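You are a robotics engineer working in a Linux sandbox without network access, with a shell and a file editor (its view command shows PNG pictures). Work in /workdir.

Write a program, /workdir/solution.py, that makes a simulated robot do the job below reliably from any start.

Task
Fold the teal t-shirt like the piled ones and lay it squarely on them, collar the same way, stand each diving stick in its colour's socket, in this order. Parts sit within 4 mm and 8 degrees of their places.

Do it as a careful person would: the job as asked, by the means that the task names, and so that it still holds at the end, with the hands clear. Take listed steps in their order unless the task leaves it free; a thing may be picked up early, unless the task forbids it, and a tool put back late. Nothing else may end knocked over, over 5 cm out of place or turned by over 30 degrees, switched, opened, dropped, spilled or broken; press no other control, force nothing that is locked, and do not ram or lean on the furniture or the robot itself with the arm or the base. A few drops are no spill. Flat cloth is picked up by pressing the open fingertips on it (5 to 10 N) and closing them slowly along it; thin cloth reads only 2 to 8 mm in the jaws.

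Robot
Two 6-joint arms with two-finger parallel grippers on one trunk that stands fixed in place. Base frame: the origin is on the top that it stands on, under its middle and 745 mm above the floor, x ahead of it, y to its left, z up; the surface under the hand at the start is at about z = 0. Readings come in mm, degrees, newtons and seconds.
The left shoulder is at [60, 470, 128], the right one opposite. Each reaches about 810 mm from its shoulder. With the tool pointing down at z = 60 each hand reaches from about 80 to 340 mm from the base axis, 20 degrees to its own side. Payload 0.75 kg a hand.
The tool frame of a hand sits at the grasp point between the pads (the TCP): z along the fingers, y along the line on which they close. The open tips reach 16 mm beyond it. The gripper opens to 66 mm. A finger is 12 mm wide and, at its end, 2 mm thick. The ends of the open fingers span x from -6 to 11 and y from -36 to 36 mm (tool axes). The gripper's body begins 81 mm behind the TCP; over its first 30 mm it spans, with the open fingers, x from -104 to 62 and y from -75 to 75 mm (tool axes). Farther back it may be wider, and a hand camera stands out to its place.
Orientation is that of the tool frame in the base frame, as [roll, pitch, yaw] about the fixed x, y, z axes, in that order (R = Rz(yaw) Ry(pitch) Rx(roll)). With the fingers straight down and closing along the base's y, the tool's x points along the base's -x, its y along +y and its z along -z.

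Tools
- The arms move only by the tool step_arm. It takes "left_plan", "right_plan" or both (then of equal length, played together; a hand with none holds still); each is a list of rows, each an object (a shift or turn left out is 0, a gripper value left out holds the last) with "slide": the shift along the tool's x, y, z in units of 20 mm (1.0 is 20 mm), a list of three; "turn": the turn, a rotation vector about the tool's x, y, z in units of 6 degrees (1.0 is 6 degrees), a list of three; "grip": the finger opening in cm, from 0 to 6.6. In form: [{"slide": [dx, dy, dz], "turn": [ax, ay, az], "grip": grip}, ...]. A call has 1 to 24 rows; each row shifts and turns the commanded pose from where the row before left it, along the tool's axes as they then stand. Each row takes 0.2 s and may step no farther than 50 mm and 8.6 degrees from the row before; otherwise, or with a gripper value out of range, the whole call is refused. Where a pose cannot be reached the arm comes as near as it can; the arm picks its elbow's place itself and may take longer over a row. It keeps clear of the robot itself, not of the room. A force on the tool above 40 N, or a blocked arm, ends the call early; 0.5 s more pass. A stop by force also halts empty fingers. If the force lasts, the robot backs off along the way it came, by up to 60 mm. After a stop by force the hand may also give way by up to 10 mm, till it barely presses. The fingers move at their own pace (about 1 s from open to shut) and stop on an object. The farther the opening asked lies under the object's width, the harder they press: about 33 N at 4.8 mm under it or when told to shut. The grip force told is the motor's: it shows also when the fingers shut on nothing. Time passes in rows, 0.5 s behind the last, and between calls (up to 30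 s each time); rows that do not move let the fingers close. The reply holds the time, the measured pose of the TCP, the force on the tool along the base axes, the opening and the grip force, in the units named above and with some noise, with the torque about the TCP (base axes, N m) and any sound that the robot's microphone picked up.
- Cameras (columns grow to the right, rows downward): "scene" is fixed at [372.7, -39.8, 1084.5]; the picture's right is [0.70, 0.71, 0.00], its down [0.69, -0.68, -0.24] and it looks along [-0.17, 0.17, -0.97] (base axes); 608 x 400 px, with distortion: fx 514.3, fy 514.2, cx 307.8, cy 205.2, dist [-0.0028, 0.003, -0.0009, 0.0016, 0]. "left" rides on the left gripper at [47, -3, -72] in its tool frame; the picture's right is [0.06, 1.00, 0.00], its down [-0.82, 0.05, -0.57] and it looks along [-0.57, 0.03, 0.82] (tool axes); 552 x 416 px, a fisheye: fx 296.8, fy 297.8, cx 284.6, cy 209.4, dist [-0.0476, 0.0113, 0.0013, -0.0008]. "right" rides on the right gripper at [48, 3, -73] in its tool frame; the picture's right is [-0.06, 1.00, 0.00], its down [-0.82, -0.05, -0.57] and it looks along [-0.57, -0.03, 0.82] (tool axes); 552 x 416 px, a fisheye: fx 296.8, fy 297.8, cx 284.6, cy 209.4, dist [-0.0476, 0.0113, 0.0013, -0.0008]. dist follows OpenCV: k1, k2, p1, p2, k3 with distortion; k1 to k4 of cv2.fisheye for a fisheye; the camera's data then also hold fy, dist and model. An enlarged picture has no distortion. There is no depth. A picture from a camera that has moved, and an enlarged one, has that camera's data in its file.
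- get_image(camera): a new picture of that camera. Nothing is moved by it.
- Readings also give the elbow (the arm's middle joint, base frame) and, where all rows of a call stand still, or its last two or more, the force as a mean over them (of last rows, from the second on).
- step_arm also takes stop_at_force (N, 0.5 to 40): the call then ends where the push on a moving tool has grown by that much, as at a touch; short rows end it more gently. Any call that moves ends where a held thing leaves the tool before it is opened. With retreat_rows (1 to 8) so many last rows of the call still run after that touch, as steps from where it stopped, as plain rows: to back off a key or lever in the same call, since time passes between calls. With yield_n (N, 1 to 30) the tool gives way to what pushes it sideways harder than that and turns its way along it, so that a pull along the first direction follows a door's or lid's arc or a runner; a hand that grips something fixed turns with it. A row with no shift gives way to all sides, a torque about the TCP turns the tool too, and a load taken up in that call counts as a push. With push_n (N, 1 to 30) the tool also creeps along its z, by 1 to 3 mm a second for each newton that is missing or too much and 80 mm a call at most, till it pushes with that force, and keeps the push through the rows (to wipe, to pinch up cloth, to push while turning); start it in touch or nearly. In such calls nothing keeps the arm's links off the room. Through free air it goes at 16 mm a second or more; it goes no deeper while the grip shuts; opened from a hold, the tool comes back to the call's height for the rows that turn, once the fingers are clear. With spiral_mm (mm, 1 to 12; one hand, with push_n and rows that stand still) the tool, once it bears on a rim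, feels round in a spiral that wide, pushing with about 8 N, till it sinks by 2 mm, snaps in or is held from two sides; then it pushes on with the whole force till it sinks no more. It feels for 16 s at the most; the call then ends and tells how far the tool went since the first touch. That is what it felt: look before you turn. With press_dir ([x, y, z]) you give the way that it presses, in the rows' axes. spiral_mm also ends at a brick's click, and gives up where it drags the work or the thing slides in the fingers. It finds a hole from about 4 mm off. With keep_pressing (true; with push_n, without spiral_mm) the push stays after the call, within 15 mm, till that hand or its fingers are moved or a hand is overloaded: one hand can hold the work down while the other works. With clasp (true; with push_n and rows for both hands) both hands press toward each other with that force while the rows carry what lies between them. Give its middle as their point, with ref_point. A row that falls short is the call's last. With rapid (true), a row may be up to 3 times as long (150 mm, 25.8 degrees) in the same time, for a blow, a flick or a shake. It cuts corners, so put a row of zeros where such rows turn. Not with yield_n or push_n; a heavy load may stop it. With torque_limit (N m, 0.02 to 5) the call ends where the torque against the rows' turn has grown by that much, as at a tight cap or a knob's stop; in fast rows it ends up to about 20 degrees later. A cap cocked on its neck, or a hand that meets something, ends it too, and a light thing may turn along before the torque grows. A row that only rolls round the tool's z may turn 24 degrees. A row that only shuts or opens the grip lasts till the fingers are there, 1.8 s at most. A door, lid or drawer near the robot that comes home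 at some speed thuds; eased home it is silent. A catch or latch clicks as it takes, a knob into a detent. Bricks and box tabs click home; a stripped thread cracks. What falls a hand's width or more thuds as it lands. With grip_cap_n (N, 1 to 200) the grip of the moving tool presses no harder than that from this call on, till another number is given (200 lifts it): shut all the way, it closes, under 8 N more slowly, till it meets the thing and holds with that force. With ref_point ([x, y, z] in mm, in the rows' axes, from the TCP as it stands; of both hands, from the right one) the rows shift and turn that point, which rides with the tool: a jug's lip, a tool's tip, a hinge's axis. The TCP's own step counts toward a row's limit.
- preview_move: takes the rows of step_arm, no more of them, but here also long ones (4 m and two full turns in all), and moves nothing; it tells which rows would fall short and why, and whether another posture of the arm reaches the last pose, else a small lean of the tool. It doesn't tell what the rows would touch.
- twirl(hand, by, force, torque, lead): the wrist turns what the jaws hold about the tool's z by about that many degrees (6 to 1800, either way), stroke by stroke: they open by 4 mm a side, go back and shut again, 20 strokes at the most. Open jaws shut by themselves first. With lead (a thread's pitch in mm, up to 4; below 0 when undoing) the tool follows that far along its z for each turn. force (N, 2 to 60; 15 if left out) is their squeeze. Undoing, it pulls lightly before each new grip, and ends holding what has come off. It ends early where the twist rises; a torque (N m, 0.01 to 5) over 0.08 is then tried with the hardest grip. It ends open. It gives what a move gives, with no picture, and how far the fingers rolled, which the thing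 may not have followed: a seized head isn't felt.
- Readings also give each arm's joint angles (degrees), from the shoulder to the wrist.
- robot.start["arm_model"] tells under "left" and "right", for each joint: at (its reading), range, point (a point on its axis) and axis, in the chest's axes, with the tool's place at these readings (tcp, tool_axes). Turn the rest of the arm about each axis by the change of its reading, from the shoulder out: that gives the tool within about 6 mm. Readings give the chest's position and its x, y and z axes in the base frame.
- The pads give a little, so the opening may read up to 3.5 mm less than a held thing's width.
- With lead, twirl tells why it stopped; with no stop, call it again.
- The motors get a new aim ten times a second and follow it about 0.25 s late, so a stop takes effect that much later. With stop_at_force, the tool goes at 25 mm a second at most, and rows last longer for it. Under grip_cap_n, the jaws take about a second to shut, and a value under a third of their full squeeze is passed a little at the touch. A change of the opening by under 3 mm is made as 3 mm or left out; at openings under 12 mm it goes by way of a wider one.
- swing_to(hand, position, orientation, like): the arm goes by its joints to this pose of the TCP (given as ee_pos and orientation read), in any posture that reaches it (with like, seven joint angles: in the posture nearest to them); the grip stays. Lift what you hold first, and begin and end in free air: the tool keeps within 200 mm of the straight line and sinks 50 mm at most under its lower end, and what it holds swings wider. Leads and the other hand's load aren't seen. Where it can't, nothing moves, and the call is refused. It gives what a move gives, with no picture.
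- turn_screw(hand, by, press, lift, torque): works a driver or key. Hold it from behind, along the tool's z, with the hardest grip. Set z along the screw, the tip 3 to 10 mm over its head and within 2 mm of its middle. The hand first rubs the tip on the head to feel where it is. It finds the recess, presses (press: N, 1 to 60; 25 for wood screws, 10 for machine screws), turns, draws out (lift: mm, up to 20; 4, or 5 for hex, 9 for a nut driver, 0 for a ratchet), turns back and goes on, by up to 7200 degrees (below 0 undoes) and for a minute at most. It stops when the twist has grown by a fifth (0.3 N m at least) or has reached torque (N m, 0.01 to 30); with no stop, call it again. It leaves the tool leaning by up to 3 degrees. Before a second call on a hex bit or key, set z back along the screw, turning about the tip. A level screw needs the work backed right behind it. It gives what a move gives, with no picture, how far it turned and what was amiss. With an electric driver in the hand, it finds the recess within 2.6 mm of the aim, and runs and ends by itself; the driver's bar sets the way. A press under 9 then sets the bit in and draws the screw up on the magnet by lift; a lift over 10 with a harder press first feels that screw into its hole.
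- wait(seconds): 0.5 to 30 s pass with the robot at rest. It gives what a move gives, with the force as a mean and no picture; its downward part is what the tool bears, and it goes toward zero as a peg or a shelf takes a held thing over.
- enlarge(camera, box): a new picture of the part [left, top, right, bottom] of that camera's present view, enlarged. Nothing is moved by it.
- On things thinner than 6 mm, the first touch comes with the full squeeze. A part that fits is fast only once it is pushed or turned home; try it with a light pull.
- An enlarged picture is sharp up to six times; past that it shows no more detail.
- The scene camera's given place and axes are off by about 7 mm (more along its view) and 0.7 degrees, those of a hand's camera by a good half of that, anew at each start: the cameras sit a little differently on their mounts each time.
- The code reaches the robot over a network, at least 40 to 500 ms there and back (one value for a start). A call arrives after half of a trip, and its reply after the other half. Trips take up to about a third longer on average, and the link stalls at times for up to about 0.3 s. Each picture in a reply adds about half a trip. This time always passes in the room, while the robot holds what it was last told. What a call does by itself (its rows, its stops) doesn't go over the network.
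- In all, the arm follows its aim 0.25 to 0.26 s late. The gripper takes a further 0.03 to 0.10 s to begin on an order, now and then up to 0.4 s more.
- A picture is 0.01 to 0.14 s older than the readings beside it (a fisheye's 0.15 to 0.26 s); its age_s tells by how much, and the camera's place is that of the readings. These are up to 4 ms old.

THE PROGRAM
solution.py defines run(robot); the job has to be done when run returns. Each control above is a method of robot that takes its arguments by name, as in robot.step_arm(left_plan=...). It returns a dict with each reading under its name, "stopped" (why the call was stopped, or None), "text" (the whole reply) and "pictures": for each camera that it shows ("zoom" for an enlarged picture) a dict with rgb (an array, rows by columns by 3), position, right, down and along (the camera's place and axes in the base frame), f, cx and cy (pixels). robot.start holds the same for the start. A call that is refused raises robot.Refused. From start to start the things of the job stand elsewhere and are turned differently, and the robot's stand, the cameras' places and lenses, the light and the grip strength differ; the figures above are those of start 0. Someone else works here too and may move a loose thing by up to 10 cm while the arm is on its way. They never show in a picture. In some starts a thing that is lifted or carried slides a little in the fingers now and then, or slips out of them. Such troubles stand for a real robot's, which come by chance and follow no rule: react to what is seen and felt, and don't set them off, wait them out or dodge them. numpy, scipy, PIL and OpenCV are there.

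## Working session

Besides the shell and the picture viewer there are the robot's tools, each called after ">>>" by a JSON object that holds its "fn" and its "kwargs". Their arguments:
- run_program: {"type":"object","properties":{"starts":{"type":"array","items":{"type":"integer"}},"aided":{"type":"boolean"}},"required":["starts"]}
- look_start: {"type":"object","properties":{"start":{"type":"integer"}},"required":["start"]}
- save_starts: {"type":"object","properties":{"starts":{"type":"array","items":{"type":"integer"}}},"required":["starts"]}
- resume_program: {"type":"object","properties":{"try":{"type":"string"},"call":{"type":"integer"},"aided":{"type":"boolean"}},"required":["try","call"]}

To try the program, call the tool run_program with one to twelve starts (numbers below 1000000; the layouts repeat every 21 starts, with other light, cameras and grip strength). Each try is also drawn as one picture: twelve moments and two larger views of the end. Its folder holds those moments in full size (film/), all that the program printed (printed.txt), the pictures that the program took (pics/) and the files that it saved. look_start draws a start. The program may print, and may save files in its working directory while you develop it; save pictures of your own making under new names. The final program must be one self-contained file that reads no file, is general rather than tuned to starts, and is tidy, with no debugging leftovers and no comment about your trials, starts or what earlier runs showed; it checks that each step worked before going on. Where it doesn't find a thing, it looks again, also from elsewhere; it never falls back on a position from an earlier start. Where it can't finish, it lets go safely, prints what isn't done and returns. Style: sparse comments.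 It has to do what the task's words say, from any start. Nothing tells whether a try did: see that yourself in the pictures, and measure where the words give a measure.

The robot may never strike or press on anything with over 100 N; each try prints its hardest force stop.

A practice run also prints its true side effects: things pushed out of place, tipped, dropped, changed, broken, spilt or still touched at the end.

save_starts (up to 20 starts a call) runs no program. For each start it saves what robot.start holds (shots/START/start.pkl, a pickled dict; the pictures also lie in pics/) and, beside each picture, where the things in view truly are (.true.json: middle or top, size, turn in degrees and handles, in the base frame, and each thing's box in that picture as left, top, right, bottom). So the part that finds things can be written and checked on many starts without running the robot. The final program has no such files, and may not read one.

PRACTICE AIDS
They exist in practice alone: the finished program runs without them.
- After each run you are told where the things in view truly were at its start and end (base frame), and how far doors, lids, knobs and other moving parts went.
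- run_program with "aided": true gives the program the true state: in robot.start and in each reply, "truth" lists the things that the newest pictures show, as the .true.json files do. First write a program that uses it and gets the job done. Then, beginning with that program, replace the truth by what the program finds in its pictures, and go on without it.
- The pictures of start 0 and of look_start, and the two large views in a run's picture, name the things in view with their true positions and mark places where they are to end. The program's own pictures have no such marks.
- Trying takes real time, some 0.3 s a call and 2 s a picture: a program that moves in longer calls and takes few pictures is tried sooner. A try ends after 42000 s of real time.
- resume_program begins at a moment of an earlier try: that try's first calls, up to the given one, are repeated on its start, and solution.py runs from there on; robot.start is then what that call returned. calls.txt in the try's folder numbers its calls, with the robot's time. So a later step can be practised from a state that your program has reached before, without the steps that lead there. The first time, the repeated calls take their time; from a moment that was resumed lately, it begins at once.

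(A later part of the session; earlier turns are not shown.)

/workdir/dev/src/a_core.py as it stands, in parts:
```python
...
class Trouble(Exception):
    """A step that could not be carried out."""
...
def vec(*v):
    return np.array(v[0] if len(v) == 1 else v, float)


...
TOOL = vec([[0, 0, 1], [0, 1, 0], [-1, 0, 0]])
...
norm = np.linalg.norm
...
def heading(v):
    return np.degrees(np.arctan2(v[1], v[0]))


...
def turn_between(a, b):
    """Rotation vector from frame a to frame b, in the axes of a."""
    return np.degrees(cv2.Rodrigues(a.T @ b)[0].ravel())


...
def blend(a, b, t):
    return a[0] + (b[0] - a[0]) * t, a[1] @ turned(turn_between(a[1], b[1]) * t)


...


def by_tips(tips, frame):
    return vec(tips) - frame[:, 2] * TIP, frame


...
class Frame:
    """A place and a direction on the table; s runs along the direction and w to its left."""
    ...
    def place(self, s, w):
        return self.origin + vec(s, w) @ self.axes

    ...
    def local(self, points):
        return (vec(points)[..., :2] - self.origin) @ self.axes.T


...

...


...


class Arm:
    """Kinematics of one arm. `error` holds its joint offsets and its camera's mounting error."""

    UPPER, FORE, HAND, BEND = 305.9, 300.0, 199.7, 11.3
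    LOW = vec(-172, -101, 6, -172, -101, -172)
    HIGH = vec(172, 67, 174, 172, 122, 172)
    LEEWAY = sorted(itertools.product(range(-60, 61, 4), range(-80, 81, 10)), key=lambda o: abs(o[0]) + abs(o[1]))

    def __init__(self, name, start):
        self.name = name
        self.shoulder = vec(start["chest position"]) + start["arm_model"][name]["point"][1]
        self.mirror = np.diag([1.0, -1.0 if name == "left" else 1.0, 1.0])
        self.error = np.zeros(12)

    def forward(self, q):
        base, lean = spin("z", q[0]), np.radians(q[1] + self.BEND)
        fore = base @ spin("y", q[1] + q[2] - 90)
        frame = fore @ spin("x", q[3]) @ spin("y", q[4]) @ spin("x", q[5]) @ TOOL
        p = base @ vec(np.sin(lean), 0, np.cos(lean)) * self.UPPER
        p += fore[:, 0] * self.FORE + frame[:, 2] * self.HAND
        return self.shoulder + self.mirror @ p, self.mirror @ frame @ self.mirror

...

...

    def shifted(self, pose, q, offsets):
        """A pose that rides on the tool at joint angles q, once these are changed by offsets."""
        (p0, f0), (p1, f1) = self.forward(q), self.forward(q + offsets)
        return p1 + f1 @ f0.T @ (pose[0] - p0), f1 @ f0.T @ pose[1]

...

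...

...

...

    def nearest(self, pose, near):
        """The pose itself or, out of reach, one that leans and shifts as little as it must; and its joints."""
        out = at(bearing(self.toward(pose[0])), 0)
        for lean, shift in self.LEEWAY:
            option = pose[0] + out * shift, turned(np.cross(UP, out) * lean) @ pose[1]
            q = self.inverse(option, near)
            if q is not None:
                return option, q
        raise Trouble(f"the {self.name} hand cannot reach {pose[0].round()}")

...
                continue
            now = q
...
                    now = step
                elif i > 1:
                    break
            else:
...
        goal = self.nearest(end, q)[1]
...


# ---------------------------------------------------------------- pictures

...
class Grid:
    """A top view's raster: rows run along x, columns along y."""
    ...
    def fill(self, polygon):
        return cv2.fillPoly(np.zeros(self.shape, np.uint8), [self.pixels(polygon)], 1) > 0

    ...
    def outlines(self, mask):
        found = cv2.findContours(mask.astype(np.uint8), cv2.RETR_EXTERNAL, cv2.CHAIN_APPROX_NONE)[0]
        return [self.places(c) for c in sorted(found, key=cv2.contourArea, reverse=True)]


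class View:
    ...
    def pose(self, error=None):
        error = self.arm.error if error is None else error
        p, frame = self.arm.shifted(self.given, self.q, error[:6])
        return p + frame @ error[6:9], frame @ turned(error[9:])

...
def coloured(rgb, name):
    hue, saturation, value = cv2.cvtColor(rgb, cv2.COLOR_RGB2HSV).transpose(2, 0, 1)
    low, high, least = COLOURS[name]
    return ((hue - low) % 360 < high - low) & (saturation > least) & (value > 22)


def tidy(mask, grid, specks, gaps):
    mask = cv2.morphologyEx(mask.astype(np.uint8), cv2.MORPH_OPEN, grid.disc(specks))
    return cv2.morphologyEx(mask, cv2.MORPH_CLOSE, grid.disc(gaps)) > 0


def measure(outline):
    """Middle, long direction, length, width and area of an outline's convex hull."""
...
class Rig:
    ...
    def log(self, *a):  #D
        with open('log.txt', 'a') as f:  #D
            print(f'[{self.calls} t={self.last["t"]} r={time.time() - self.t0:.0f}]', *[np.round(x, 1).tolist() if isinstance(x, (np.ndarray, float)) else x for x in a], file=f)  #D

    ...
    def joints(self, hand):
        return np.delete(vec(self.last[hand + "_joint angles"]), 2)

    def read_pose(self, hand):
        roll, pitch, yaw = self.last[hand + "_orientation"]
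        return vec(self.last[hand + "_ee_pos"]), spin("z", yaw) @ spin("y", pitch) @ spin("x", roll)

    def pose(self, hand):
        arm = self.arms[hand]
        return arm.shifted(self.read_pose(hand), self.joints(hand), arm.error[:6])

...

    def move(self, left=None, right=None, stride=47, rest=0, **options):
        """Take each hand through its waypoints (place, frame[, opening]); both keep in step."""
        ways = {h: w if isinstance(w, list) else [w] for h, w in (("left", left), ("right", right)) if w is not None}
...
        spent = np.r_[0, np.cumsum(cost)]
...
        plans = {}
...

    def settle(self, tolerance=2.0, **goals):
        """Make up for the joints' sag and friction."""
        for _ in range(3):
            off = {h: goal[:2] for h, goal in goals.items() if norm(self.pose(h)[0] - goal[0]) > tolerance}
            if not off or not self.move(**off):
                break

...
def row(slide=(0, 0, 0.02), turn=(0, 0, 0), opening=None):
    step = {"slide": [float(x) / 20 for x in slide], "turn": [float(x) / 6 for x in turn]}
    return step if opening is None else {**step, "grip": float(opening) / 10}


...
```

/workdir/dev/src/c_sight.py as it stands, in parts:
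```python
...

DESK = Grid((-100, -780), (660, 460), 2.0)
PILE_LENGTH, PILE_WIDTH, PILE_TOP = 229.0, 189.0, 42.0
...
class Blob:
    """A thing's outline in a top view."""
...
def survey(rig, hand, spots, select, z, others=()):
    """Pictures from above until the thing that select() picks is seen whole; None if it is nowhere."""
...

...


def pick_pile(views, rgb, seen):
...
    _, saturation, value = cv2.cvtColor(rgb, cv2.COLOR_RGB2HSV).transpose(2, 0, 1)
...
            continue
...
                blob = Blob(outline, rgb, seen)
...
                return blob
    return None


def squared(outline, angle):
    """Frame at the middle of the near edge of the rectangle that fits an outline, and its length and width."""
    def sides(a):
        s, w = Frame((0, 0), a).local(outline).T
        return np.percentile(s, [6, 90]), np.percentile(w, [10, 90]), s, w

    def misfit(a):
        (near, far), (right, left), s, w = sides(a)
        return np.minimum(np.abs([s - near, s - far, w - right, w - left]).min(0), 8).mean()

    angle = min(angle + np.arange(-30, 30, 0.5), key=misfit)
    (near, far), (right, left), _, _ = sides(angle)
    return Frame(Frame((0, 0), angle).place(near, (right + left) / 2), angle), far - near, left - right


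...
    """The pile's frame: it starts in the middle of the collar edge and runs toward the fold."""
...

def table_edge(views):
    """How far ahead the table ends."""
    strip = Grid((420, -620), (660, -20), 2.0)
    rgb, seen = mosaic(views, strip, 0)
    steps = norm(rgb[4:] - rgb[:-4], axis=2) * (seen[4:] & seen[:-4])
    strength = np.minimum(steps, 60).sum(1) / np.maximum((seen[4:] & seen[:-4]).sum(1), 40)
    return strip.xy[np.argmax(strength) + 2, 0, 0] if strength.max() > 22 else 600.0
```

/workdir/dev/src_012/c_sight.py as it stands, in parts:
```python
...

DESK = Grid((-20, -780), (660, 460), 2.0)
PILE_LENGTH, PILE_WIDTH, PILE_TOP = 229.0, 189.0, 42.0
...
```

```bash
cd /workdir/dev; cp -r src src_012; python - <<'E'
s=open('src/a_core.py').read()
i=s.index('class Arm:'); j=s.index('    def forward(self, q):')
s=s[:i]+'''HULL = vec([(x, y, z) for z in (-81, -125) for x in (-104, -50, 5, 62) for y in (-75, -38, 0, 38, 75)
            if x in (-104, 62) or abs(y) == 75]
           + [(x * i + 2, y * j, z) for x, y, z in ((10, 32, -20), (15, 50, -55), (50, 50, -200))
              for i in (1, -1) for j in (1, -1)] + [(65, 20, -64), (65, -20, -64)])


def hull_of(places, frames):
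    return places[..., None, :] + HULL @ np.swapaxes(frames, -1, -2)


class Arm:
    """Kinematics of one arm. `error` holds its joint offsets and its camera's mounting error."""

    UPPER, FORE, HAND, BEND = 305.9, 300.0, 199.7, 11.3
    LOW = vec(-172, -101, 6, -172, -101, -172)
    HIGH = vec(172, 67, 174, 172, 122, 172)
    LEEWAY = sorted(itertools.product(range(-60, 61, 4), range(-80, 81, 10)), key=lambda o: abs(o[0]) + abs(o[1]))

    def __init__(self, name, start):
        self.name = name
        self.shoulder = vec(start["chest position"]) + start["arm_model"][name]["point"][1]
        self.mirror = np.diag([1.0, -1.0 if name == "left" else 1.0, 1.0])
        self.error = np.zeros(12)

'''+s[j:]
i=s.index('    def inverse(self'); j=s.index('    def shifted(self')
s=s[:i]+'''    def solve(self, places, frames):
        """Joint angles of stacked poses with the wrist bent either way, and which of these are in range."""
        frames = self.mirror @ frames @ self.mirror
        x, y, z = ((places - self.shoulder) @ self.mirror - frames[..., 2] * self.HAND).T
        r, waist = np.hypot(x, y), np.arctan2(y, x)
        d = np.hypot(r, z)
        lean = np.arctan2(r, z) - np.arccos(np.clip(
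            (self.UPPER ** 2 + d * d - self.FORE ** 2) / (2 * self.UPPER * d), -1, 1))
        rise = np.arctan2(z - self.UPPER * np.cos(lean), r - self.UPPER * np.sin(lean))
        cw, sw, cr, sr = np.cos(waist), np.sin(waist), np.cos(rise), np.sin(rise)
        fore = vec([[cw * cr, sw * cr, sr], [-sw, cw, 0 * r], [-cw * sr, -sw * sr, cr]]).transpose(2, 0, 1)
        m = (fore @ frames @ TOOL.T).transpose(1, 2, 0)
        lean -= np.radians(self.BEND)
        q = np.degrees([[waist, lean, np.pi / 2 - lean - rise, np.arctan2(s * m[1, 0], -s * m[2, 0]),
                         s * np.arccos(np.clip(m[0, 0], -1, 1)), np.arctan2(s * m[0, 1], s * m[0, 2])]
                        for s in (1, -1)]).transpose(0, 2, 1)
        return q, ((q >= self.LOW) & (q <= self.HIGH)).all(2) & (110 < d) & (d < self.UPPER + self.FORE - 4) & (r > 60)

    def inverse(self, pose, near=np.zeros(6)):
        q, ok = self.solve(pose[0][None], pose[1][None])
        return min(q[ok], key=lambda q: np.abs(q - near)[3:] @ [2, 1, 1], default=None)

'''+s[j:]
i=s.index('    def easy(self'); j=s.index('    def nearest(self')
s=s[:i]+'''    def comfortable(self, places, frames):
        """Joint angles of stacked poses, and which of them leave some room at every joint."""
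        q, ok = self.solve(places, frames)
        plain = np.abs(q[..., 3]).argmin(0), np.arange(len(places))
        q, ok = q[plain], ok[plain]
        _, _, elbow, roll, bend, twist = np.abs(q).T
        return q, ok & (24 < elbow) & (elbow < 166) & (bend < 118) & (twist < 160) & ((bend > 18) | (roll < 8))

    def room(self, places, frames):
        """How far the hand and the forearm keep from the mast, and the hand from the arm's own foot."""
        hull = hull_of(places, frames)
        mast = norm(hull[..., :2], axis=-1) - np.where(hull[..., 2] < 130, 48, 22)
        foot = norm(hull[..., :2] - self.shoulder[:2], axis=-1) - np.where(hull[..., 2] < 200, 62, 0)
        wrist = (places - frames[..., 2] * self.HAND - self.shoulder)[..., None, :2]
        forearm = norm(self.shoulder[:2] + wrist * np.linspace(0.6, 1, 11)[:, None], axis=-1) - 52
        return np.concatenate([mast, foot, forearm], -1).min(-1)

    def easy(self, pose, room=40):
        return self.comfortable(pose[0][None], pose[1][None])[1][0] and self.room(*pose) > room

'''+s[j:]
i=s.index('    def route(self'); j=s.index('# ---------------------------------------------------------------- pictures')
s=s[:i]+'''    def route(self, q, start, end):
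        """Poses from start to end: straight where the joints and the mast allow it, else in a bow or by the joints."""
        steps = np.linspace(0, 1, int(4 + norm(end[0] - start[0]) / 20 + norm(turn_between(start[1], end[1])) / 5))[1:]
        places, frames = (vec(part) for part in zip(*(blend(start, end, t) for t in steps)))
        needed = min(30, self.room(*start) - 4, self.room(*end) - 4)
        for bow in (0, 50, 100, 150):
            bowed = places + np.outer(np.sin(steps * np.pi), (bow, 0, 0))
            if self.room(bowed, frames).min() < needed:
                continue
            now = q
            for i, (options, ok) in enumerate(zip(*(np.swapaxes(a, 0, 1) for a in self.solve(bowed, frames)))):
                step = min(options[ok], key=lambda o: np.abs(o - now).max(), default=None)
                if step is not None and (np.abs(step - now).max() < 30 or max(abs(now[4]), abs(step[4])) < 12):
                    now = step
                elif i > 1:
                    break
            else:
                return list(zip(bowed, frames)), now
        goal = self.nearest(end, q)[1]
        return [self.forward(q + (goal - q) * t) for t in np.linspace(0, 1, 31)[1:]], goal


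'''+s[j:]
i=s.index('    def move(self'); j=s.index('    def settle(self')
s=s[:i]+'''    def move(self, left=None, right=None, stride=47, rest=0, **options):
        """Take each hand through its waypoints (place, frame[, opening]); both keep in step."""
        ways = {h: w if isinstance(w, list) else [w] for h, w in (("left", left), ("right", right)) if w is not None}
        start, tracks, openings, share = {h: self.read_pose(h) for h in ways}, {}, {}, np.linspace(0, 1, 25)[1:]
        for hand, points in ways.items():
            arm, q, track = self.arms[hand], self.joints(hand), [start[hand]]
            for point in points:
                end, goal = arm.nearest(point[:2], q)
                if norm(end[0] - point[0]) + norm(turn_between(end[1], point[1])) > 5: self.log('   nudged', hand, point[0], end[0], norm(turn_between(end[1], point[1])))  #D
                path, q = arm.route(q, track[-1], arm.shifted(end, goal, -arm.error[:6]))
                track += [along_path(track[-1:] + path, t) for t in share]
            tracks[hand], openings[hand] = track, [point[2:] for point in points]
        cost = np.max([[max(norm(a[0] - b[0]) / stride, norm(turn_between(a[1], b[1])) / 8.0, 1e-5)
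                        for a, b in zip(track, track[1:])] for track in tracks.values()], 0)
        spent = np.r_[0, np.cumsum(cost)]
        times = np.interp(np.linspace(0, spent[-1], int(spent[-1]) + 2)[1:], spent, np.linspace(0, 1, len(spent)))
        plans = {}
        for hand, track in tracks.items():
            poses = [start[hand]] + [along_path(track, t) for t in times]
            plans[hand] = [row(a[1].T @ (b[0] - a[0]), turn_between(a[1], b[1]),
                               *openings[hand][int(t * len(openings[hand]) - 1e-6)])
                           for a, b, t in zip(poses, poses[1:], times)] + [row()] * rest
        return self.step(plans, **options)

'''+s[j:]
s=s.replace('''def by_tips(tips, frame):''','''def along_path(poses, t):
    i = min(int(t * (len(poses) - 1)), len(poses) - 2)
    return blend(poses[i], poses[i + 1], t * (len(poses) - 1) - i)


def by_tips(tips, frame):''')
open('src/a_core.py','w').write(s)

s=open('src/c_sight.py').read()
s=s.replace('Grid((-20, -780), (660, 460), 2.0)','Grid((-100, -780), (660, 460), 2.0)')
i=s.index('def pick_pile'); j=s.index('def table_edge')
s=s[:i]+'''def sun_print(rgb, seen):
    return tidy(coloured(rgb, "yellow") & seen, DESK, 30, 1)


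def pick_pile(views, rgb, seen):
    """The pale blob round a yellow print."""
    _, saturation, value = cv2.cvtColor(rgb, cv2.COLOR_RGB2HSV).transpose(2, 0, 1)
    for sun in DESK.outlines(sun_print(rgb, seen))[:3]:
        middle, _, length, width, _ = measure(sun)
        radius = norm(DESK.xy - middle, axis=2)
        about = seen & (radius > 55) & (radius < 110) & ~coloured(rgb, "teal")
        if not 45 < width < length + 1 < 100 or about.sum() < 3000:
            continue
        white, wood = np.percentile(saturation[about], 25), np.median(saturation[seen & (radius > 150)])
        pale = seen & (saturation < (white + wood) / 2) & (value > 0.55 * np.median(value[about]))
        mask = tidy(tidy((pale & (radius < 215)) | (radius < 46), DESK, 4, 16), DESK, 30, 1)
        for outline in DESK.outlines(mask):
            if white < wood - 0.1 and DESK.fill(outline)[radius < 3].all():
                blob = Blob(outline, rgb, seen)
                blob.print = middle
                return blob
    return None


def squared(outline, angle):
    """Frame at the middle of the near edge of the rectangle that fits an outline, and its length and width."""
    def sides(a):
        s, w = Frame((0, 0), a).local(outline).T
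        return np.percentile(s, [6, 90]), np.percentile(w, [10, 90]), s, w

    def misfit(a):
        (near, far), (right, left), s, w = sides(a)
        return np.minimum(np.abs([s - near, s - far, w - right, w - left]).min(0), 8).mean()

    angle = min(angle + np.arange(-30, 30, 0.5), key=misfit)
    (near, far), (right, left), _, _ = sides(angle)
    return Frame(Frame((0, 0), angle).place(near, (right + left) / 2), angle), far - near, left - right


def find_pile(rig):
    """The pile's frame: it starts in the middle of the collar edge and runs toward the fold."""
    spot = vec(220, 80)
    for _ in range(4):
        blob = survey(rig, "left", [spot], pick_pile, PILE_TOP - 10, [(220, -60), (200, 220), (350, 80), (250, -220)])
        if blob is None:
            break
        frame, length, width = squared(blob.outline, heading(blob.print - blob.middle))
        rig.log('pile', frame.place(length / 2, 0), frame.angle, length, width, rig.truth.get('folded white t-shirt'))  #D
        if norm(blob.middle - spot) < 70 and abs(length - PILE_LENGTH) < 40 and abs(width - PILE_WIDTH) < 30:
            return Frame(frame.place(length + 5 - PILE_LENGTH, 0), frame.angle)
        spot = blob.middle + (0, 0 if norm(blob.middle - spot) > 30 else 45)
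    raise Trouble("the pile was not found")


'''+s[j:]
open('src/c_sight.py','w').write(s)
E
cat t_pile.py | head -20
```

```text
import sys,glob,pickle,os; sys.path.insert(0,'/workdir/dev')
from sol import *
from vt import tile
def load(f,err=None):
    pic,hand,q,pose,error,gain,truth,w=pickle.load(open(f,'rb'))
    k=int(f.split('start')[1].split('/')[0])%21
    arm=Arm(hand,pickle.load(open(f'/workdir/shots/{k}/start.pkl','rb'))); arm.error=error if err is None else err
    v=View(pic,arm,q,pose,w); v.balance(gain); v.truth=truth; return v
if __name__=='__main__':
    ims=[]
    for d in sorted(glob.glob('/workdir/runs/011*')):
        fs=sorted(glob.glob(d+'/v*.pkl')); last=pickle.load(open(fs[-1],'rb'))
        vs=[load(f,last[4]) for f in fs if pickle.load(open(f,'rb'))[1]=='left']
        vs=[v for v in vs if v.pose()[0][2]>280]
        rgb,seen=mosaic(vs,DESK,42); b=pick_pile(vs,rgb,seen); im=np.clip(rgb,0,255).astype(np.uint8)[...,::-1].copy()
        t=last[6]['folded white t-shirt']
        if b is not None:
            fr,L,W=squared(b.outline,heading(b.print-b.middle)); print(d,fr.place(L/2,0).round(),round(fr.angle),round(L),round(W),len(b.cut),t['centre'],t['yaw']-90,heading(b.print-b.middle),table_edge(vs))
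            cv2.polylines(im,[DESK.pixels(b.outline)],True,(0,0,255)); cv2.polylines(im,[DESK.pixels(fr.places([(0,-W/2),(L,-W/2),(L,W/2),(0,W/2)]))],True,(0,255,0))
        ims.append(im[:,250:])
```

```bash
cd /workdir/dev; ls -la . src; cat build.py; cat src/a_core.py
```

```text
.:
total 12508
drwxr-xr-x 5 agent agent    4096 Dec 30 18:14 .
drwxr-xr-x 7 agent agent    4096 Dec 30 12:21 ..
drwxr-xr-x 2 agent agent    4096 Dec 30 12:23 __pycache__
-rw-r--r-- 1 agent agent     693 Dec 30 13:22 build.py
-rw-r--r-- 1 agent agent    1984 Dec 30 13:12 calan.py
-rw-r--r-- 1 agent agent    3221 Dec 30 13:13 calan2.py
-rw-r--r-- 1 agent agent    1188 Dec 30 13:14 calan3.py
-rw-r--r-- 1 agent agent    1488 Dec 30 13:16 colan.py
-rw-r--r-- 1 agent agent    1356 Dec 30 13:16 colan2.py
-rw-r--r-- 1 agent agent     930 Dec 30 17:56 d1.py
-rw-r--r-- 1 agent agent    2797 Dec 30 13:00 exp009.py
-rw-r--r-- 1 agent agent    2728 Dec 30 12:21 fake.py
-rw-r--r-- 1 agent agent    5095 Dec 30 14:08 fake2.py
-rw-r--r-- 1 agent agent     995 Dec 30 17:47 heap.py
-rw-r--r-- 1 agent agent   11549 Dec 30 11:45 lib.py
-rw-r--r-- 1 agent agent 2147197 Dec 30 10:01 m0.png
-rw-r--r-- 1 agent agent 2154477 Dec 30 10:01 m1.png
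-rw-r--r-- 1 agent agent 2204274 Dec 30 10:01 m2.png
-rw-r--r-- 1 agent agent 1762862 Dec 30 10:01 m3.png
-rw-r--r-- 1 agent agent     439 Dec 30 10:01 mont.py
-rw-r--r-- 1 agent agent    1088 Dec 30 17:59 p1.py
-rw-r--r-- 1 agent agent   57715 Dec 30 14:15 sol.py
drwxr-xr-x 2 agent agent    4096 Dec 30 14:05 src
drwxr-xr-x 2 agent agent    4096 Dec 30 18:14 src_012
-rw-r--r-- 1 agent agent     896 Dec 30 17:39 sv.py
-rw-r--r-- 1 agent agent 1031774 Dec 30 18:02 t.png
-rw-r--r-- 1 agent agent 2729109 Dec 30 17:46 t1.png
-rw-r--r-- 1 agent agent  564927 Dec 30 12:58 t2.png
-rw-r--r-- 1 agent agent    1015 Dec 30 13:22 t_cal.py
-rw-r--r-- 1 agent agent    1311 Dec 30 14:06 t_lane.py
-rw-r--r-- 1 agent agent    1352 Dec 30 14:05 t_pile.py
-rw-r--r-- 1 agent agent     606 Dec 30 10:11 tile.py
-rw-r--r-- 1 agent agent     572 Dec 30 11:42 tv.py
-rw-r--r-- 1 agent agent     772 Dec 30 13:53 vt.py
-rw-r--r-- 1 agent agent   10875 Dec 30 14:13 x_cloth.py
-rw-r--r-- 1 agent agent    1111 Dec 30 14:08 x_fake.py
-rw-r--r-- 1 agent agent     483 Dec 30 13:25 x_sticks.py

src:
total 68
drwxr-xr-x 2 agent agent  4096 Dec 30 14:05 .
drwxr-xr-x 5 agent agent  4096 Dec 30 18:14 ..
-rw-r--r-- 1 agent agent 20588 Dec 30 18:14 a_core.py
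-rw-r--r-- 1 agent agent  6723 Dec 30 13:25 b_marks.py
-rw-r--r-- 1 agent agent  7236 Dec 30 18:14 c_sight.py
-rw-r--r-- 1 agent agent  5085 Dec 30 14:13 d_cloth.py
-rw-r--r-- 1 agent agent  8312 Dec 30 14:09 e_sticks.py
"""build.py [final] : joins src/*.py into solution.py; lines tagged #D are for development, #F for the final file"""
import sys,glob,re
final='final' in sys.argv; extra=[a for a in sys.argv[1:] if a.endswith('.py')]
src=''.join(open(f).read() for f in sorted(glob.glob('/workdir/dev/src/*.py'))+extra)
out=[]
for l in src.split('\n'):
    if l.endswith('#D'):
        if not final: out.append(l)
    elif l.endswith('#F'):
        if final: out.append(l[:-2].rstrip())
    else: out.append(l)
txt='\n'.join(out)
if final: txt=re.sub(r'\n{3,}(?=[ ]+\S)','\n\n',re.sub(r'\n{4,}','\n\n\n',txt))
open('/workdir/solution.py','w').write(txt)
if not final: open('/workdir/dev/sol.py','w').write(txt)
"""Fold the teal t-shirt onto the pile, then stand the diving sticks in their sockets.

Lengths are in mm, angles in degrees, places in the robot's base frame.
"""
import itertools

import cv2
import numpy as np
from scipy.optimize import least_squares
import os, pickle, time  #D


class Trouble(Exception):
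    """A step that could not be carried out."""


# ---------------------------------------------------------------- geometry

def vec(*v):
    return np.array(v[0] if len(v) == 1 else v, float)


UP = vec(0, 0, 1)
TOOL = vec([[0, 0, 1], [0, 1, 0], [-1, 0, 0]])
TIP = 16.0
norm = np.linalg.norm


def unit(v):
    return vec(v) / (norm(v) + 1e-12)


def at(p, z):
    return vec(p[0], p[1], z)


def heading(v):
    return np.degrees(np.arctan2(v[1], v[0]))


def bearing(angle):
    return vec(np.cos(np.radians(angle)), np.sin(np.radians(angle)))


def left_of(v):
    return vec(-v[1], v[0])


def wrap(angle, period=360):
    return (angle + period / 2) % period - period / 2


def spin(axis, angle):
    c, s = np.cos(np.radians(angle)), np.sin(np.radians(angle))
    if axis == "x":
        return np.array([[1, 0, 0], [0, c, -s], [0, s, c]])
    if axis == "y":
        return np.array([[c, 0, s], [0, 1, 0], [-s, 0, c]])
    return np.array([[c, -s, 0], [s, c, 0], [0, 0, 1]])


def turned(rotvec):
    return cv2.Rodrigues(np.radians(rotvec))[0]


def turn_between(a, b):
    """Rotation vector from frame a to frame b, in the axes of a."""
    return np.degrees(cv2.Rodrigues(a.T @ b)[0].ravel())


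def aim(azimuth, dip, roll=0.0):
    """Tool frame pointing to an azimuth and below level; at roll 0 the camera is underneath."""
    return spin("z", azimuth) @ spin("y", dip) @ spin("x", roll) @ TOOL


def blend(a, b, t):
    return a[0] + (b[0] - a[0]) * t, a[1] @ turned(turn_between(a[1], b[1]) * t)


def along_path(poses, t):
    i = min(int(t * (len(poses) - 1)), len(poses) - 2)
    return blend(poses[i], poses[i + 1], t * (len(poses) - 1) - i)


def by_tips(tips, frame):
    return vec(tips) - frame[:, 2] * TIP, frame


def tips_of(pose):
    return pose[0] + pose[1][:, 2] * TIP


class Frame:
    """A place and a direction on the table; s runs along the direction and w to its left."""

    def __init__(self, origin, angle):
        self.origin, self.angle = vec(origin[:2]), float(angle)
        self.axes = vec(bearing(angle), bearing(angle + 90))

    def place(self, s, w):
        return self.origin + vec(s, w) @ self.axes

    def places(self, points):
        return self.origin + vec(points) @ self.axes

    def local(self, points):
        return (vec(points)[..., :2] - self.origin) @ self.axes.T


# ---------------------------------------------------------------- arms

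def clearance(pose, points, opening):
    """Least distance of the points from the gripper's body and fingers."""
    x, y, z = ((points - pose[0]) @ pose[1]).T
    y, back = np.abs(y), np.clip(-z + TIP, 0, 97) / 97
    body = np.maximum.reduce([-104 - x, x - 62, y - 75, z + 81, -260 - z])
    camera = np.maximum.reduce([np.abs(x - 47) - 18, y - 20, np.abs(z + 76) - 16])
    fingers = np.maximum.reduce([np.abs(x - 2) - 9 - 16 * back, y - opening / 2 - 3 - 40 * back,
                                 opening / 2 - 8 - y, z - TIP, -81 - z])
    return min(body.min(), camera.min(), fingers.min() + 8)


HULL = vec([(x, y, z) for z in (-81, -125) for x in (-104, -50, 5, 62) for y in (-75, -38, 0, 38, 75)
            if x in (-104, 62) or abs(y) == 75]
           + [(x * i + 2, y * j, z) for x, y, z in ((10, 32, -20), (15, 50, -55), (50, 50, -200))
              for i in (1, -1) for j in (1, -1)] + [(65, 20, -64), (65, -20, -64)])


def hull_of(places, frames):
    return places[..., None, :] + HULL @ np.swapaxes(frames, -1, -2)


class Arm:
    """Kinematics of one arm. `error` holds its joint offsets and its camera's mounting error."""

    UPPER, FORE, HAND, BEND = 305.9, 300.0, 199.7, 11.3
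    LOW = vec(-172, -101, 6, -172, -101, -172)
    HIGH = vec(172, 67, 174, 172, 122, 172)
    LEEWAY = sorted(itertools.product(range(-60, 61, 4), range(-80, 81, 10)), key=lambda o: abs(o[0]) + abs(o[1]))

    def __init__(self, name, start):
        self.name = name
        self.shoulder = vec(start["chest position"]) + start["arm_model"][name]["point"][1]
        self.mirror = np.diag([1.0, -1.0 if name == "left" else 1.0, 1.0])
        self.error = np.zeros(12)

    def forward(self, q):
        base, lean = spin("z", q[0]), np.radians(q[1] + self.BEND)
        fore = base @ spin("y", q[1] + q[2] - 90)
        frame = fore @ spin("x", q[3]) @ spin("y", q[4]) @ spin("x", q[5]) @ TOOL
        p = base @ vec(np.sin(lean), 0, np.cos(lean)) * self.UPPER
        p += fore[:, 0] * self.FORE + frame[:, 2] * self.HAND
        return self.shoulder + self.mirror @ p, self.mirror @ frame @ self.mirror

    def solve(self, places, frames):
        """Joint angles of stacked poses with the wrist bent either way, and which of these are in range."""
        frames = self.mirror @ frames @ self.mirror
        x, y, z = ((places - self.shoulder) @ self.mirror - frames[..., 2] * self.HAND).T
        r, waist = np.hypot(x, y), np.arctan2(y, x)
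        d = np.hypot(r, z)
        lean = np.arctan2(r, z) - np.arccos(np.clip(
            (self.UPPER ** 2 + d * d - self.FORE ** 2) / (2 * self.UPPER * d), -1, 1))
        rise = np.arctan2(z - self.UPPER * np.cos(lean), r - self.UPPER * np.sin(lean))
        cw, sw, cr, sr = np.cos(waist), np.sin(waist), np.cos(rise), np.sin(rise)
        fore = vec([[cw * cr, sw * cr, sr], [-sw, cw, 0 * r], [-cw * sr, -sw * sr, cr]]).transpose(2, 0, 1)
        m = (fore @ frames @ TOOL.T).transpose(1, 2, 0)
        lean -= np.radians(self.BEND)
        q = np.degrees([[waist, lean, np.pi / 2 - lean - rise, np.arctan2(s * m[1, 0], -s * m[2, 0]),
                         s * np.arccos(np.clip(m[0, 0], -1, 1)), np.arctan2(s * m[0, 1], s * m[0, 2])]
                        for s in (1, -1)]).transpose(0, 2, 1)
        return q, ((q >= self.LOW) & (q <= self.HIGH)).all(2) & (110 < d) & (d < self.UPPER + self.FORE - 4) & (r > 60)

    def inverse(self, pose, near=np.zeros(6)):
        q, ok = self.solve(pose[0][None], pose[1][None])
        return min(q[ok], key=lambda q: np.abs(q - near)[3:] @ [2, 1, 1], default=None)

    def shifted(self, pose, q, offsets):
        """A pose that rides on the tool at joint angles q, once these are changed by offsets."""
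        (p0, f0), (p1, f1) = self.forward(q), self.forward(q + offsets)
        return p1 + f1 @ f0.T @ (pose[0] - p0), f1 @ f0.T @ pose[1]

    def toward(self, p):
        return heading(vec(p[:2]) - self.shoulder[:2])

    def distance(self, p):
        return norm(vec(p[:2]) - self.shoulder[:2])

    def comfortable(self, places, frames):
        """Joint angles of stacked poses, and which of them leave some room at every joint."""
        q, ok = self.solve(places, frames)
        plain = np.abs(q[..., 3]).argmin(0), np.arange(len(places))
        q, ok = q[plain], ok[plain]
        _, _, elbow, roll, bend, twist = np.abs(q).T
        return q, ok & (24 < elbow) & (elbow < 166) & (bend < 118) & (twist < 160) & ((bend > 18) | (roll < 8))

    def room(self, places, frames):
        """How far the hand and the forearm keep from the mast, and the hand from the arm's own foot."""
        hull = hull_of(places, frames)
        mast = norm(hull[..., :2], axis=-1) - np.where(hull[..., 2] < 130, 48, 22)
        foot = norm(hull[..., :2] - self.shoulder[:2], axis=-1) - np.where(hull[..., 2] < 200, 62, 0)
        wrist = (places - frames[..., 2] * self.HAND - self.shoulder)[..., None, :2]
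        forearm = norm(self.shoulder[:2] + wrist * np.linspace(0.6, 1, 11)[:, None], axis=-1) - 52
        return np.concatenate([mast, foot, forearm], -1).min(-1)

    def easy(self, pose, room=40):
        return self.comfortable(pose[0][None], pose[1][None])[1][0] and self.room(*pose) > room

    def nearest(self, pose, near):
        """The pose itself or, out of reach, one that leans and shifts as little as it must; and its joints."""
        out = at(bearing(self.toward(pose[0])), 0)
        for lean, shift in self.LEEWAY:
            option = pose[0] + out * shift, turned(np.cross(UP, out) * lean) @ pose[1]
            q = self.inverse(option, near)
            if q is not None:
                return option, q
        raise Trouble(f"the {self.name} hand cannot reach {pose[0].round()}")

    def route(self, q, start, end):
        """Poses from start to end: straight where the joints and the mast allow it, else in a bow or by the joints."""
        steps = np.linspace(0, 1, int(4 + norm(end[0] - start[0]) / 20 + norm(turn_between(start[1], end[1])) / 5))[1:]
        places, frames = (vec(part) for part in zip(*(blend(start, end, t) for t in steps)))
        needed = min(30, self.room(*start) - 4, self.room(*end) - 4)
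        for bow in (0, 50, 100, 150):
            bowed = places + np.outer(np.sin(steps * np.pi), (bow, 0, 0))
            if self.room(bowed, frames).min() < needed:
                continue
            now = q
            for i, (options, ok) in enumerate(zip(*(np.swapaxes(a, 0, 1) for a in self.solve(bowed, frames)))):
                step = min(options[ok], key=lambda o: np.abs(o - now).max(), default=None)
                if step is not None and (np.abs(step - now).max() < 30 or max(abs(now[4]), abs(step[4])) < 12):
                    now = step
                elif i > 1:
                    break
            else:
                return list(zip(bowed, frames)), now
        goal = self.nearest(end, q)[1]
        return [self.forward(q + (goal - q) * t) for t in np.linspace(0, 1, 31)[1:]], goal


# ---------------------------------------------------------------- pictures

WOOD = vec(155, 125, 90)
COLOURS = {  # hue range, least saturation
    "pink": (315, 352, 0.33), "red": (354, 373, 0.55), "yellow": (38, 62, 0.60),
    "green": (85, 145, 0.33), "blue": (215, 245, 0.35), "purple": (255, 300, 0.35),
    "teal": (160, 208, 0.27),
}
FINGER = vec([3, 30, 19], [12, 30, 19], [12, 38, 19], [18, 80, -45], [-20, 85, -81], [-20, 33, -65], [-8, 30, 0])


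class Grid:
    """A top view's raster: rows run along x, columns along y."""

    def __init__(self, low, high, step):
        self.low, self.step = vec(low[:2]), step
        self.xy = np.stack(np.meshgrid(np.arange(low[0], high[0], step), np.arange(low[1], high[1], step),
                                       indexing="ij"), -1)
        self.shape = self.xy.shape[:2]

    def places(self, pixels):
        return self.low + vec(pixels).reshape(-1, 2)[:, ::-1] * self.step

    def pixels(self, places):
        return (((vec(places)[..., :2] - self.low) / self.step)[..., ::-1]).round().astype(np.int32)

    def fill(self, polygon):
        return cv2.fillPoly(np.zeros(self.shape, np.uint8), [self.pixels(polygon)], 1) > 0

    def disc(self, diameter):
        return cv2.getStructuringElement(cv2.MORPH_ELLIPSE, (int(diameter / self.step) | 1,) * 2)

    def outlines(self, mask):
        found = cv2.findContours(mask.astype(np.uint8), cv2.RETR_EXTERNAL, cv2.CHAIN_APPROX_NONE)[0]
        return [self.places(c) for c in sorted(found, key=cv2.contourArea, reverse=True)]


class View:
    """A hand camera's picture, with the fingers masked out."""

    def __init__(self, picture, arm, q, tool, opening=66):
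        self.picture, self.arm, self.q = picture, arm, q
        self.given = vec(picture["position"]), np.column_stack([picture[k] for k in ("right", "down", "along")])
        self.clear = np.zeros(picture["rgb"].shape[:2], np.uint8)
        cv2.circle(self.clear, (round(picture["cx"]), round(picture["cy"])), round(picture["f"]), 1, -1)
        self.clear[[0, -1]] = self.clear[:, [0, -1]] = 0
        edge = np.vstack([np.linspace(a, b, 8) for a, b in zip(FINGER, np.roll(FINGER, -1, 0))])
        edge[:, 1] -= (66 - opening) / 2
        for side in (1, -1):
            outline = self.pixels(tool[0] + (edge * [1, side, 1]) @ tool[1].T, self.given)
            cv2.fillPoly(self.clear, [outline.round().astype(np.int32)], 0)
        self.rgb = picture["rgb"].astype(np.float32)

    def pose(self, error=None):
        error = self.arm.error if error is None else error
        p, frame = self.arm.shifted(self.given, self.q, error[:6])
        return p + frame @ error[6:9], frame @ turned(error[9:])

    def pixels(self, points, pose=None):
        p, frame = pose or self.pose()
        x, y, z = ((vec(points).reshape(-1, 3) - p) @ frame).T
        r = np.hypot(x, y) + 1e-9
        angle = np.minimum(np.arctan2(r, z), 1.7)
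        scale = angle * np.polyval([*self.picture["dist"][3::-1], 1], angle ** 2) / r
        return np.column_stack([x * scale * self.picture["f"] + self.picture["cx"],
                                y * scale * self.picture["fy"] + self.picture["cy"]])

    def top(self, grid, z):
        """The picture laid on the plane at height z, and where that plane is in sight."""
        points = np.dstack([grid.xy, np.full(grid.shape, z)])
        uv = self.pixels(points).astype(np.float32).reshape(*grid.shape, 2)
        return (cv2.remap(self.rgb, uv, None, cv2.INTER_LINEAR),
                cv2.remap(self.clear, uv, None, cv2.INTER_NEAREST) > 0)

    def balance(self, gain):
        """White-balance on the table's wood, or with the given gain where little of it shows."""
        rgb, seen = self.top(Grid((120, -700), (500, 600), 10), 0)
        hue, saturation, value = cv2.cvtColor(rgb, cv2.COLOR_RGB2HSV).transpose(2, 0, 1)
        wood = seen & (np.abs(hue - 32) < 12) & (np.abs(saturation - 0.42) < 0.2) & (value > 60) & (value < 250)
        if wood.sum() > 300:
            gain = WOOD / np.median(rgb[wood], 0)
        self.rgb = (self.rgb * gain).astype(np.float32)
        return gain


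def coloured(rgb, name):
    hue, saturation, value = cv2.cvtColor(rgb, cv2.COLOR_RGB2HSV).transpose(2, 0, 1)
    low, high, least = COLOURS[name]
    return ((hue - low) % 360 < high - low) & (saturation > least) & (value > 22)


def tidy(mask, grid, specks, gaps):
    mask = cv2.morphologyEx(mask.astype(np.uint8), cv2.MORPH_OPEN, grid.disc(specks))
    return cv2.morphologyEx(mask, cv2.MORPH_CLOSE, grid.disc(gaps)) > 0


def measure(outline):
    """Middle, long direction, length, width and area of an outline's convex hull."""
    hull = cv2.convexHull(outline.astype(np.float32))
    m = cv2.moments(hull)
    if m["m00"] < 1:
        return outline[0], vec(1, 0), 0.0, 0.0, 0.0
    along = bearing(heading((m["mu20"] - m["mu02"], 2 * m["mu11"])) / 2)
    return (vec(m["m10"], m["m01"]) / m["m00"], along, np.ptp(outline @ along),
            np.ptp(outline @ left_of(along)), m["m00"])


# ---------------------------------------------------------------- robot

class Rig:
    """Moves the hands and takes pictures. Poses are true ones, corrected by the arms' calibration."""

    def __init__(self, robot):
        self.robot, self.last = robot, robot.start
        self.arms = {name: Arm(name, robot.start) for name in ("left", "right")}
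        self.gain = {name: np.ones(3) for name in self.arms}
        self.calls, self.t0, self.truth = 0, time.time(), {t['name']: t for t in robot.start.get('truth', [])}  #D

    def log(self, *a):  #D
        with open('log.txt', 'a') as f:  #D
            print(f'[{self.calls} t={self.last["t"]} r={time.time() - self.t0:.0f}]', *[np.round(x, 1).tolist() if isinstance(x, (np.ndarray, float)) else x for x in a], file=f)  #D

    def state(self, tag, hands=('left', 'right')):  #D
        self.log(tag, *[f"{h[0]}:{tips_of(self.pose(h)).round().astype(int).tolist()} F{self.force(h).round().astype(int).tolist()} w{self.width(h)} g{self.last[h + '_grasp_force']}" for h in hands], (self.last['stopped'] or '')[:200])  #D

    def joints(self, hand):
        return np.delete(vec(self.last[hand + "_joint angles"]), 2)

    def read_pose(self, hand):
        roll, pitch, yaw = self.last[hand + "_orientation"]
        return vec(self.last[hand + "_ee_pos"]), spin("z", yaw) @ spin("y", pitch) @ spin("x", roll)

    def pose(self, hand):
        arm = self.arms[hand]
        return arm.shifted(self.read_pose(hand), self.joints(hand), arm.error[:6])

    def tips(self, hand):
        return tips_of(self.pose(hand))

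    def width(self, hand):
        return self.last[hand + "_width"]

    def force(self, hand):
        return vec(self.last[hand + "_contact_force"])

    def step(self, plans, **options):
        """Play rows; tells whether they ran to their end."""
        for i in range(0, len(next(iter(plans.values()))), 24):
            self.last = self.robot.step_arm(**{h + "_plan": rows[i:i + 24] for h, rows in plans.items()}, **options)
            self.calls += 1  #D
            self.truth.update({t['name']: t for t in self.last.get('truth', [])})  #D
            if self.last["stopped"]:
                self.state('STOP', plans)  #D
                return False
        return True

    def move(self, left=None, right=None, stride=47, rest=0, **options):
        """Take each hand through its waypoints (place, frame[, opening]); both keep in step."""
        ways = {h: w if isinstance(w, list) else [w] for h, w in (("left", left), ("right", right)) if w is not None}
        start, tracks, openings, share = {h: self.read_pose(h) for h in ways}, {}, {}, np.linspace(0, 1, 25)[1:]
        for hand, points in ways.items():
            arm, q, track = self.arms[hand], self.joints(hand), [start[hand]]
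            for point in points:
                end, goal = arm.nearest(point[:2], q)
                if norm(end[0] - point[0]) + norm(turn_between(end[1], point[1])) > 5: self.log('   nudged', hand, point[0], end[0], norm(turn_between(end[1], point[1])))  #D
                path, q = arm.route(q, track[-1], arm.shifted(end, goal, -arm.error[:6]))
                track += [along_path(track[-1:] + path, t) for t in share]
            tracks[hand], openings[hand] = track, [point[2:] for point in points]
        cost = np.max([[max(norm(a[0] - b[0]) / stride, norm(turn_between(a[1], b[1])) / 8.0, 1e-5)
                        for a, b in zip(track, track[1:])] for track in tracks.values()], 0)
        spent = np.r_[0, np.cumsum(cost)]
        times = np.interp(np.linspace(0, spent[-1], int(spent[-1]) + 2)[1:], spent, np.linspace(0, 1, len(spent)))
        plans = {}
        for hand, track in tracks.items():
            poses = [start[hand]] + [along_path(track, t) for t in times]
            plans[hand] = [row(a[1].T @ (b[0] - a[0]), turn_between(a[1], b[1]),
                               *openings[hand][int(t * len(openings[hand]) - 1e-6)])
                           for a, b, t in zip(poses, poses[1:], times)] + [row()] * rest
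        return self.step(plans, **options)

    def settle(self, tolerance=2.0, **goals):
        """Make up for the joints' sag and friction."""
        for _ in range(3):
            off = {h: goal[:2] for h, goal in goals.items() if norm(self.pose(h)[0] - goal[0]) > tolerance}
            if not off or not self.move(**off):
                break

    def grip(self, hands, opening, rows=3):
        return self.step({h: [row(opening=opening)] * rows for h in hands})

    def look(self, hand):
        r = self.robot.get_image(camera=hand)  #D
        self.calls += 1  #D
        self.truth.update({t['name']: t for t in r.get('truth', [])})  #D
        picture = r["pictures"][hand]  #D
        picture = self.robot.get_image(camera=hand)["pictures"][hand]  #F
        view = View(picture, self.arms[hand], self.joints(hand), self.read_pose(hand), self.width(hand))
        self.gain[hand] = view.balance(self.gain[hand])
        pickle.dump((picture, hand, self.joints(hand), self.read_pose(hand), self.arms[hand].error, self.gain[hand], self.truth, self.width(hand)), open(f'v{self.calls:03d}.pkl', 'wb'))  #D
        return view


def row(slide=(0, 0, 0.02), turn=(0, 0, 0), opening=None):
    step = {"slide": [float(x) / 20 for x in slide], "turn": [float(x) / 6 for x in turn]}
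    return step if opening is None else {**step, "grip": float(opening) / 10}


def viewing_pose(arm, target, distance, swing=0.0, slant=0.0, roll=0.0):
    """Tool pose that has the target in the part of the picture that the fingers leave free.

    The line of sight leans by slant from the vertical, away from the shoulder turned by swing.
    """
    azimuth = arm.toward(target) + swing
    sight = aim(azimuth, 90 - slant, roll)
    frame = sight @ spin("y", 15)
    return vec(target) - sight[:, 2] * distance - frame @ vec(47, 0, -72), frame
```

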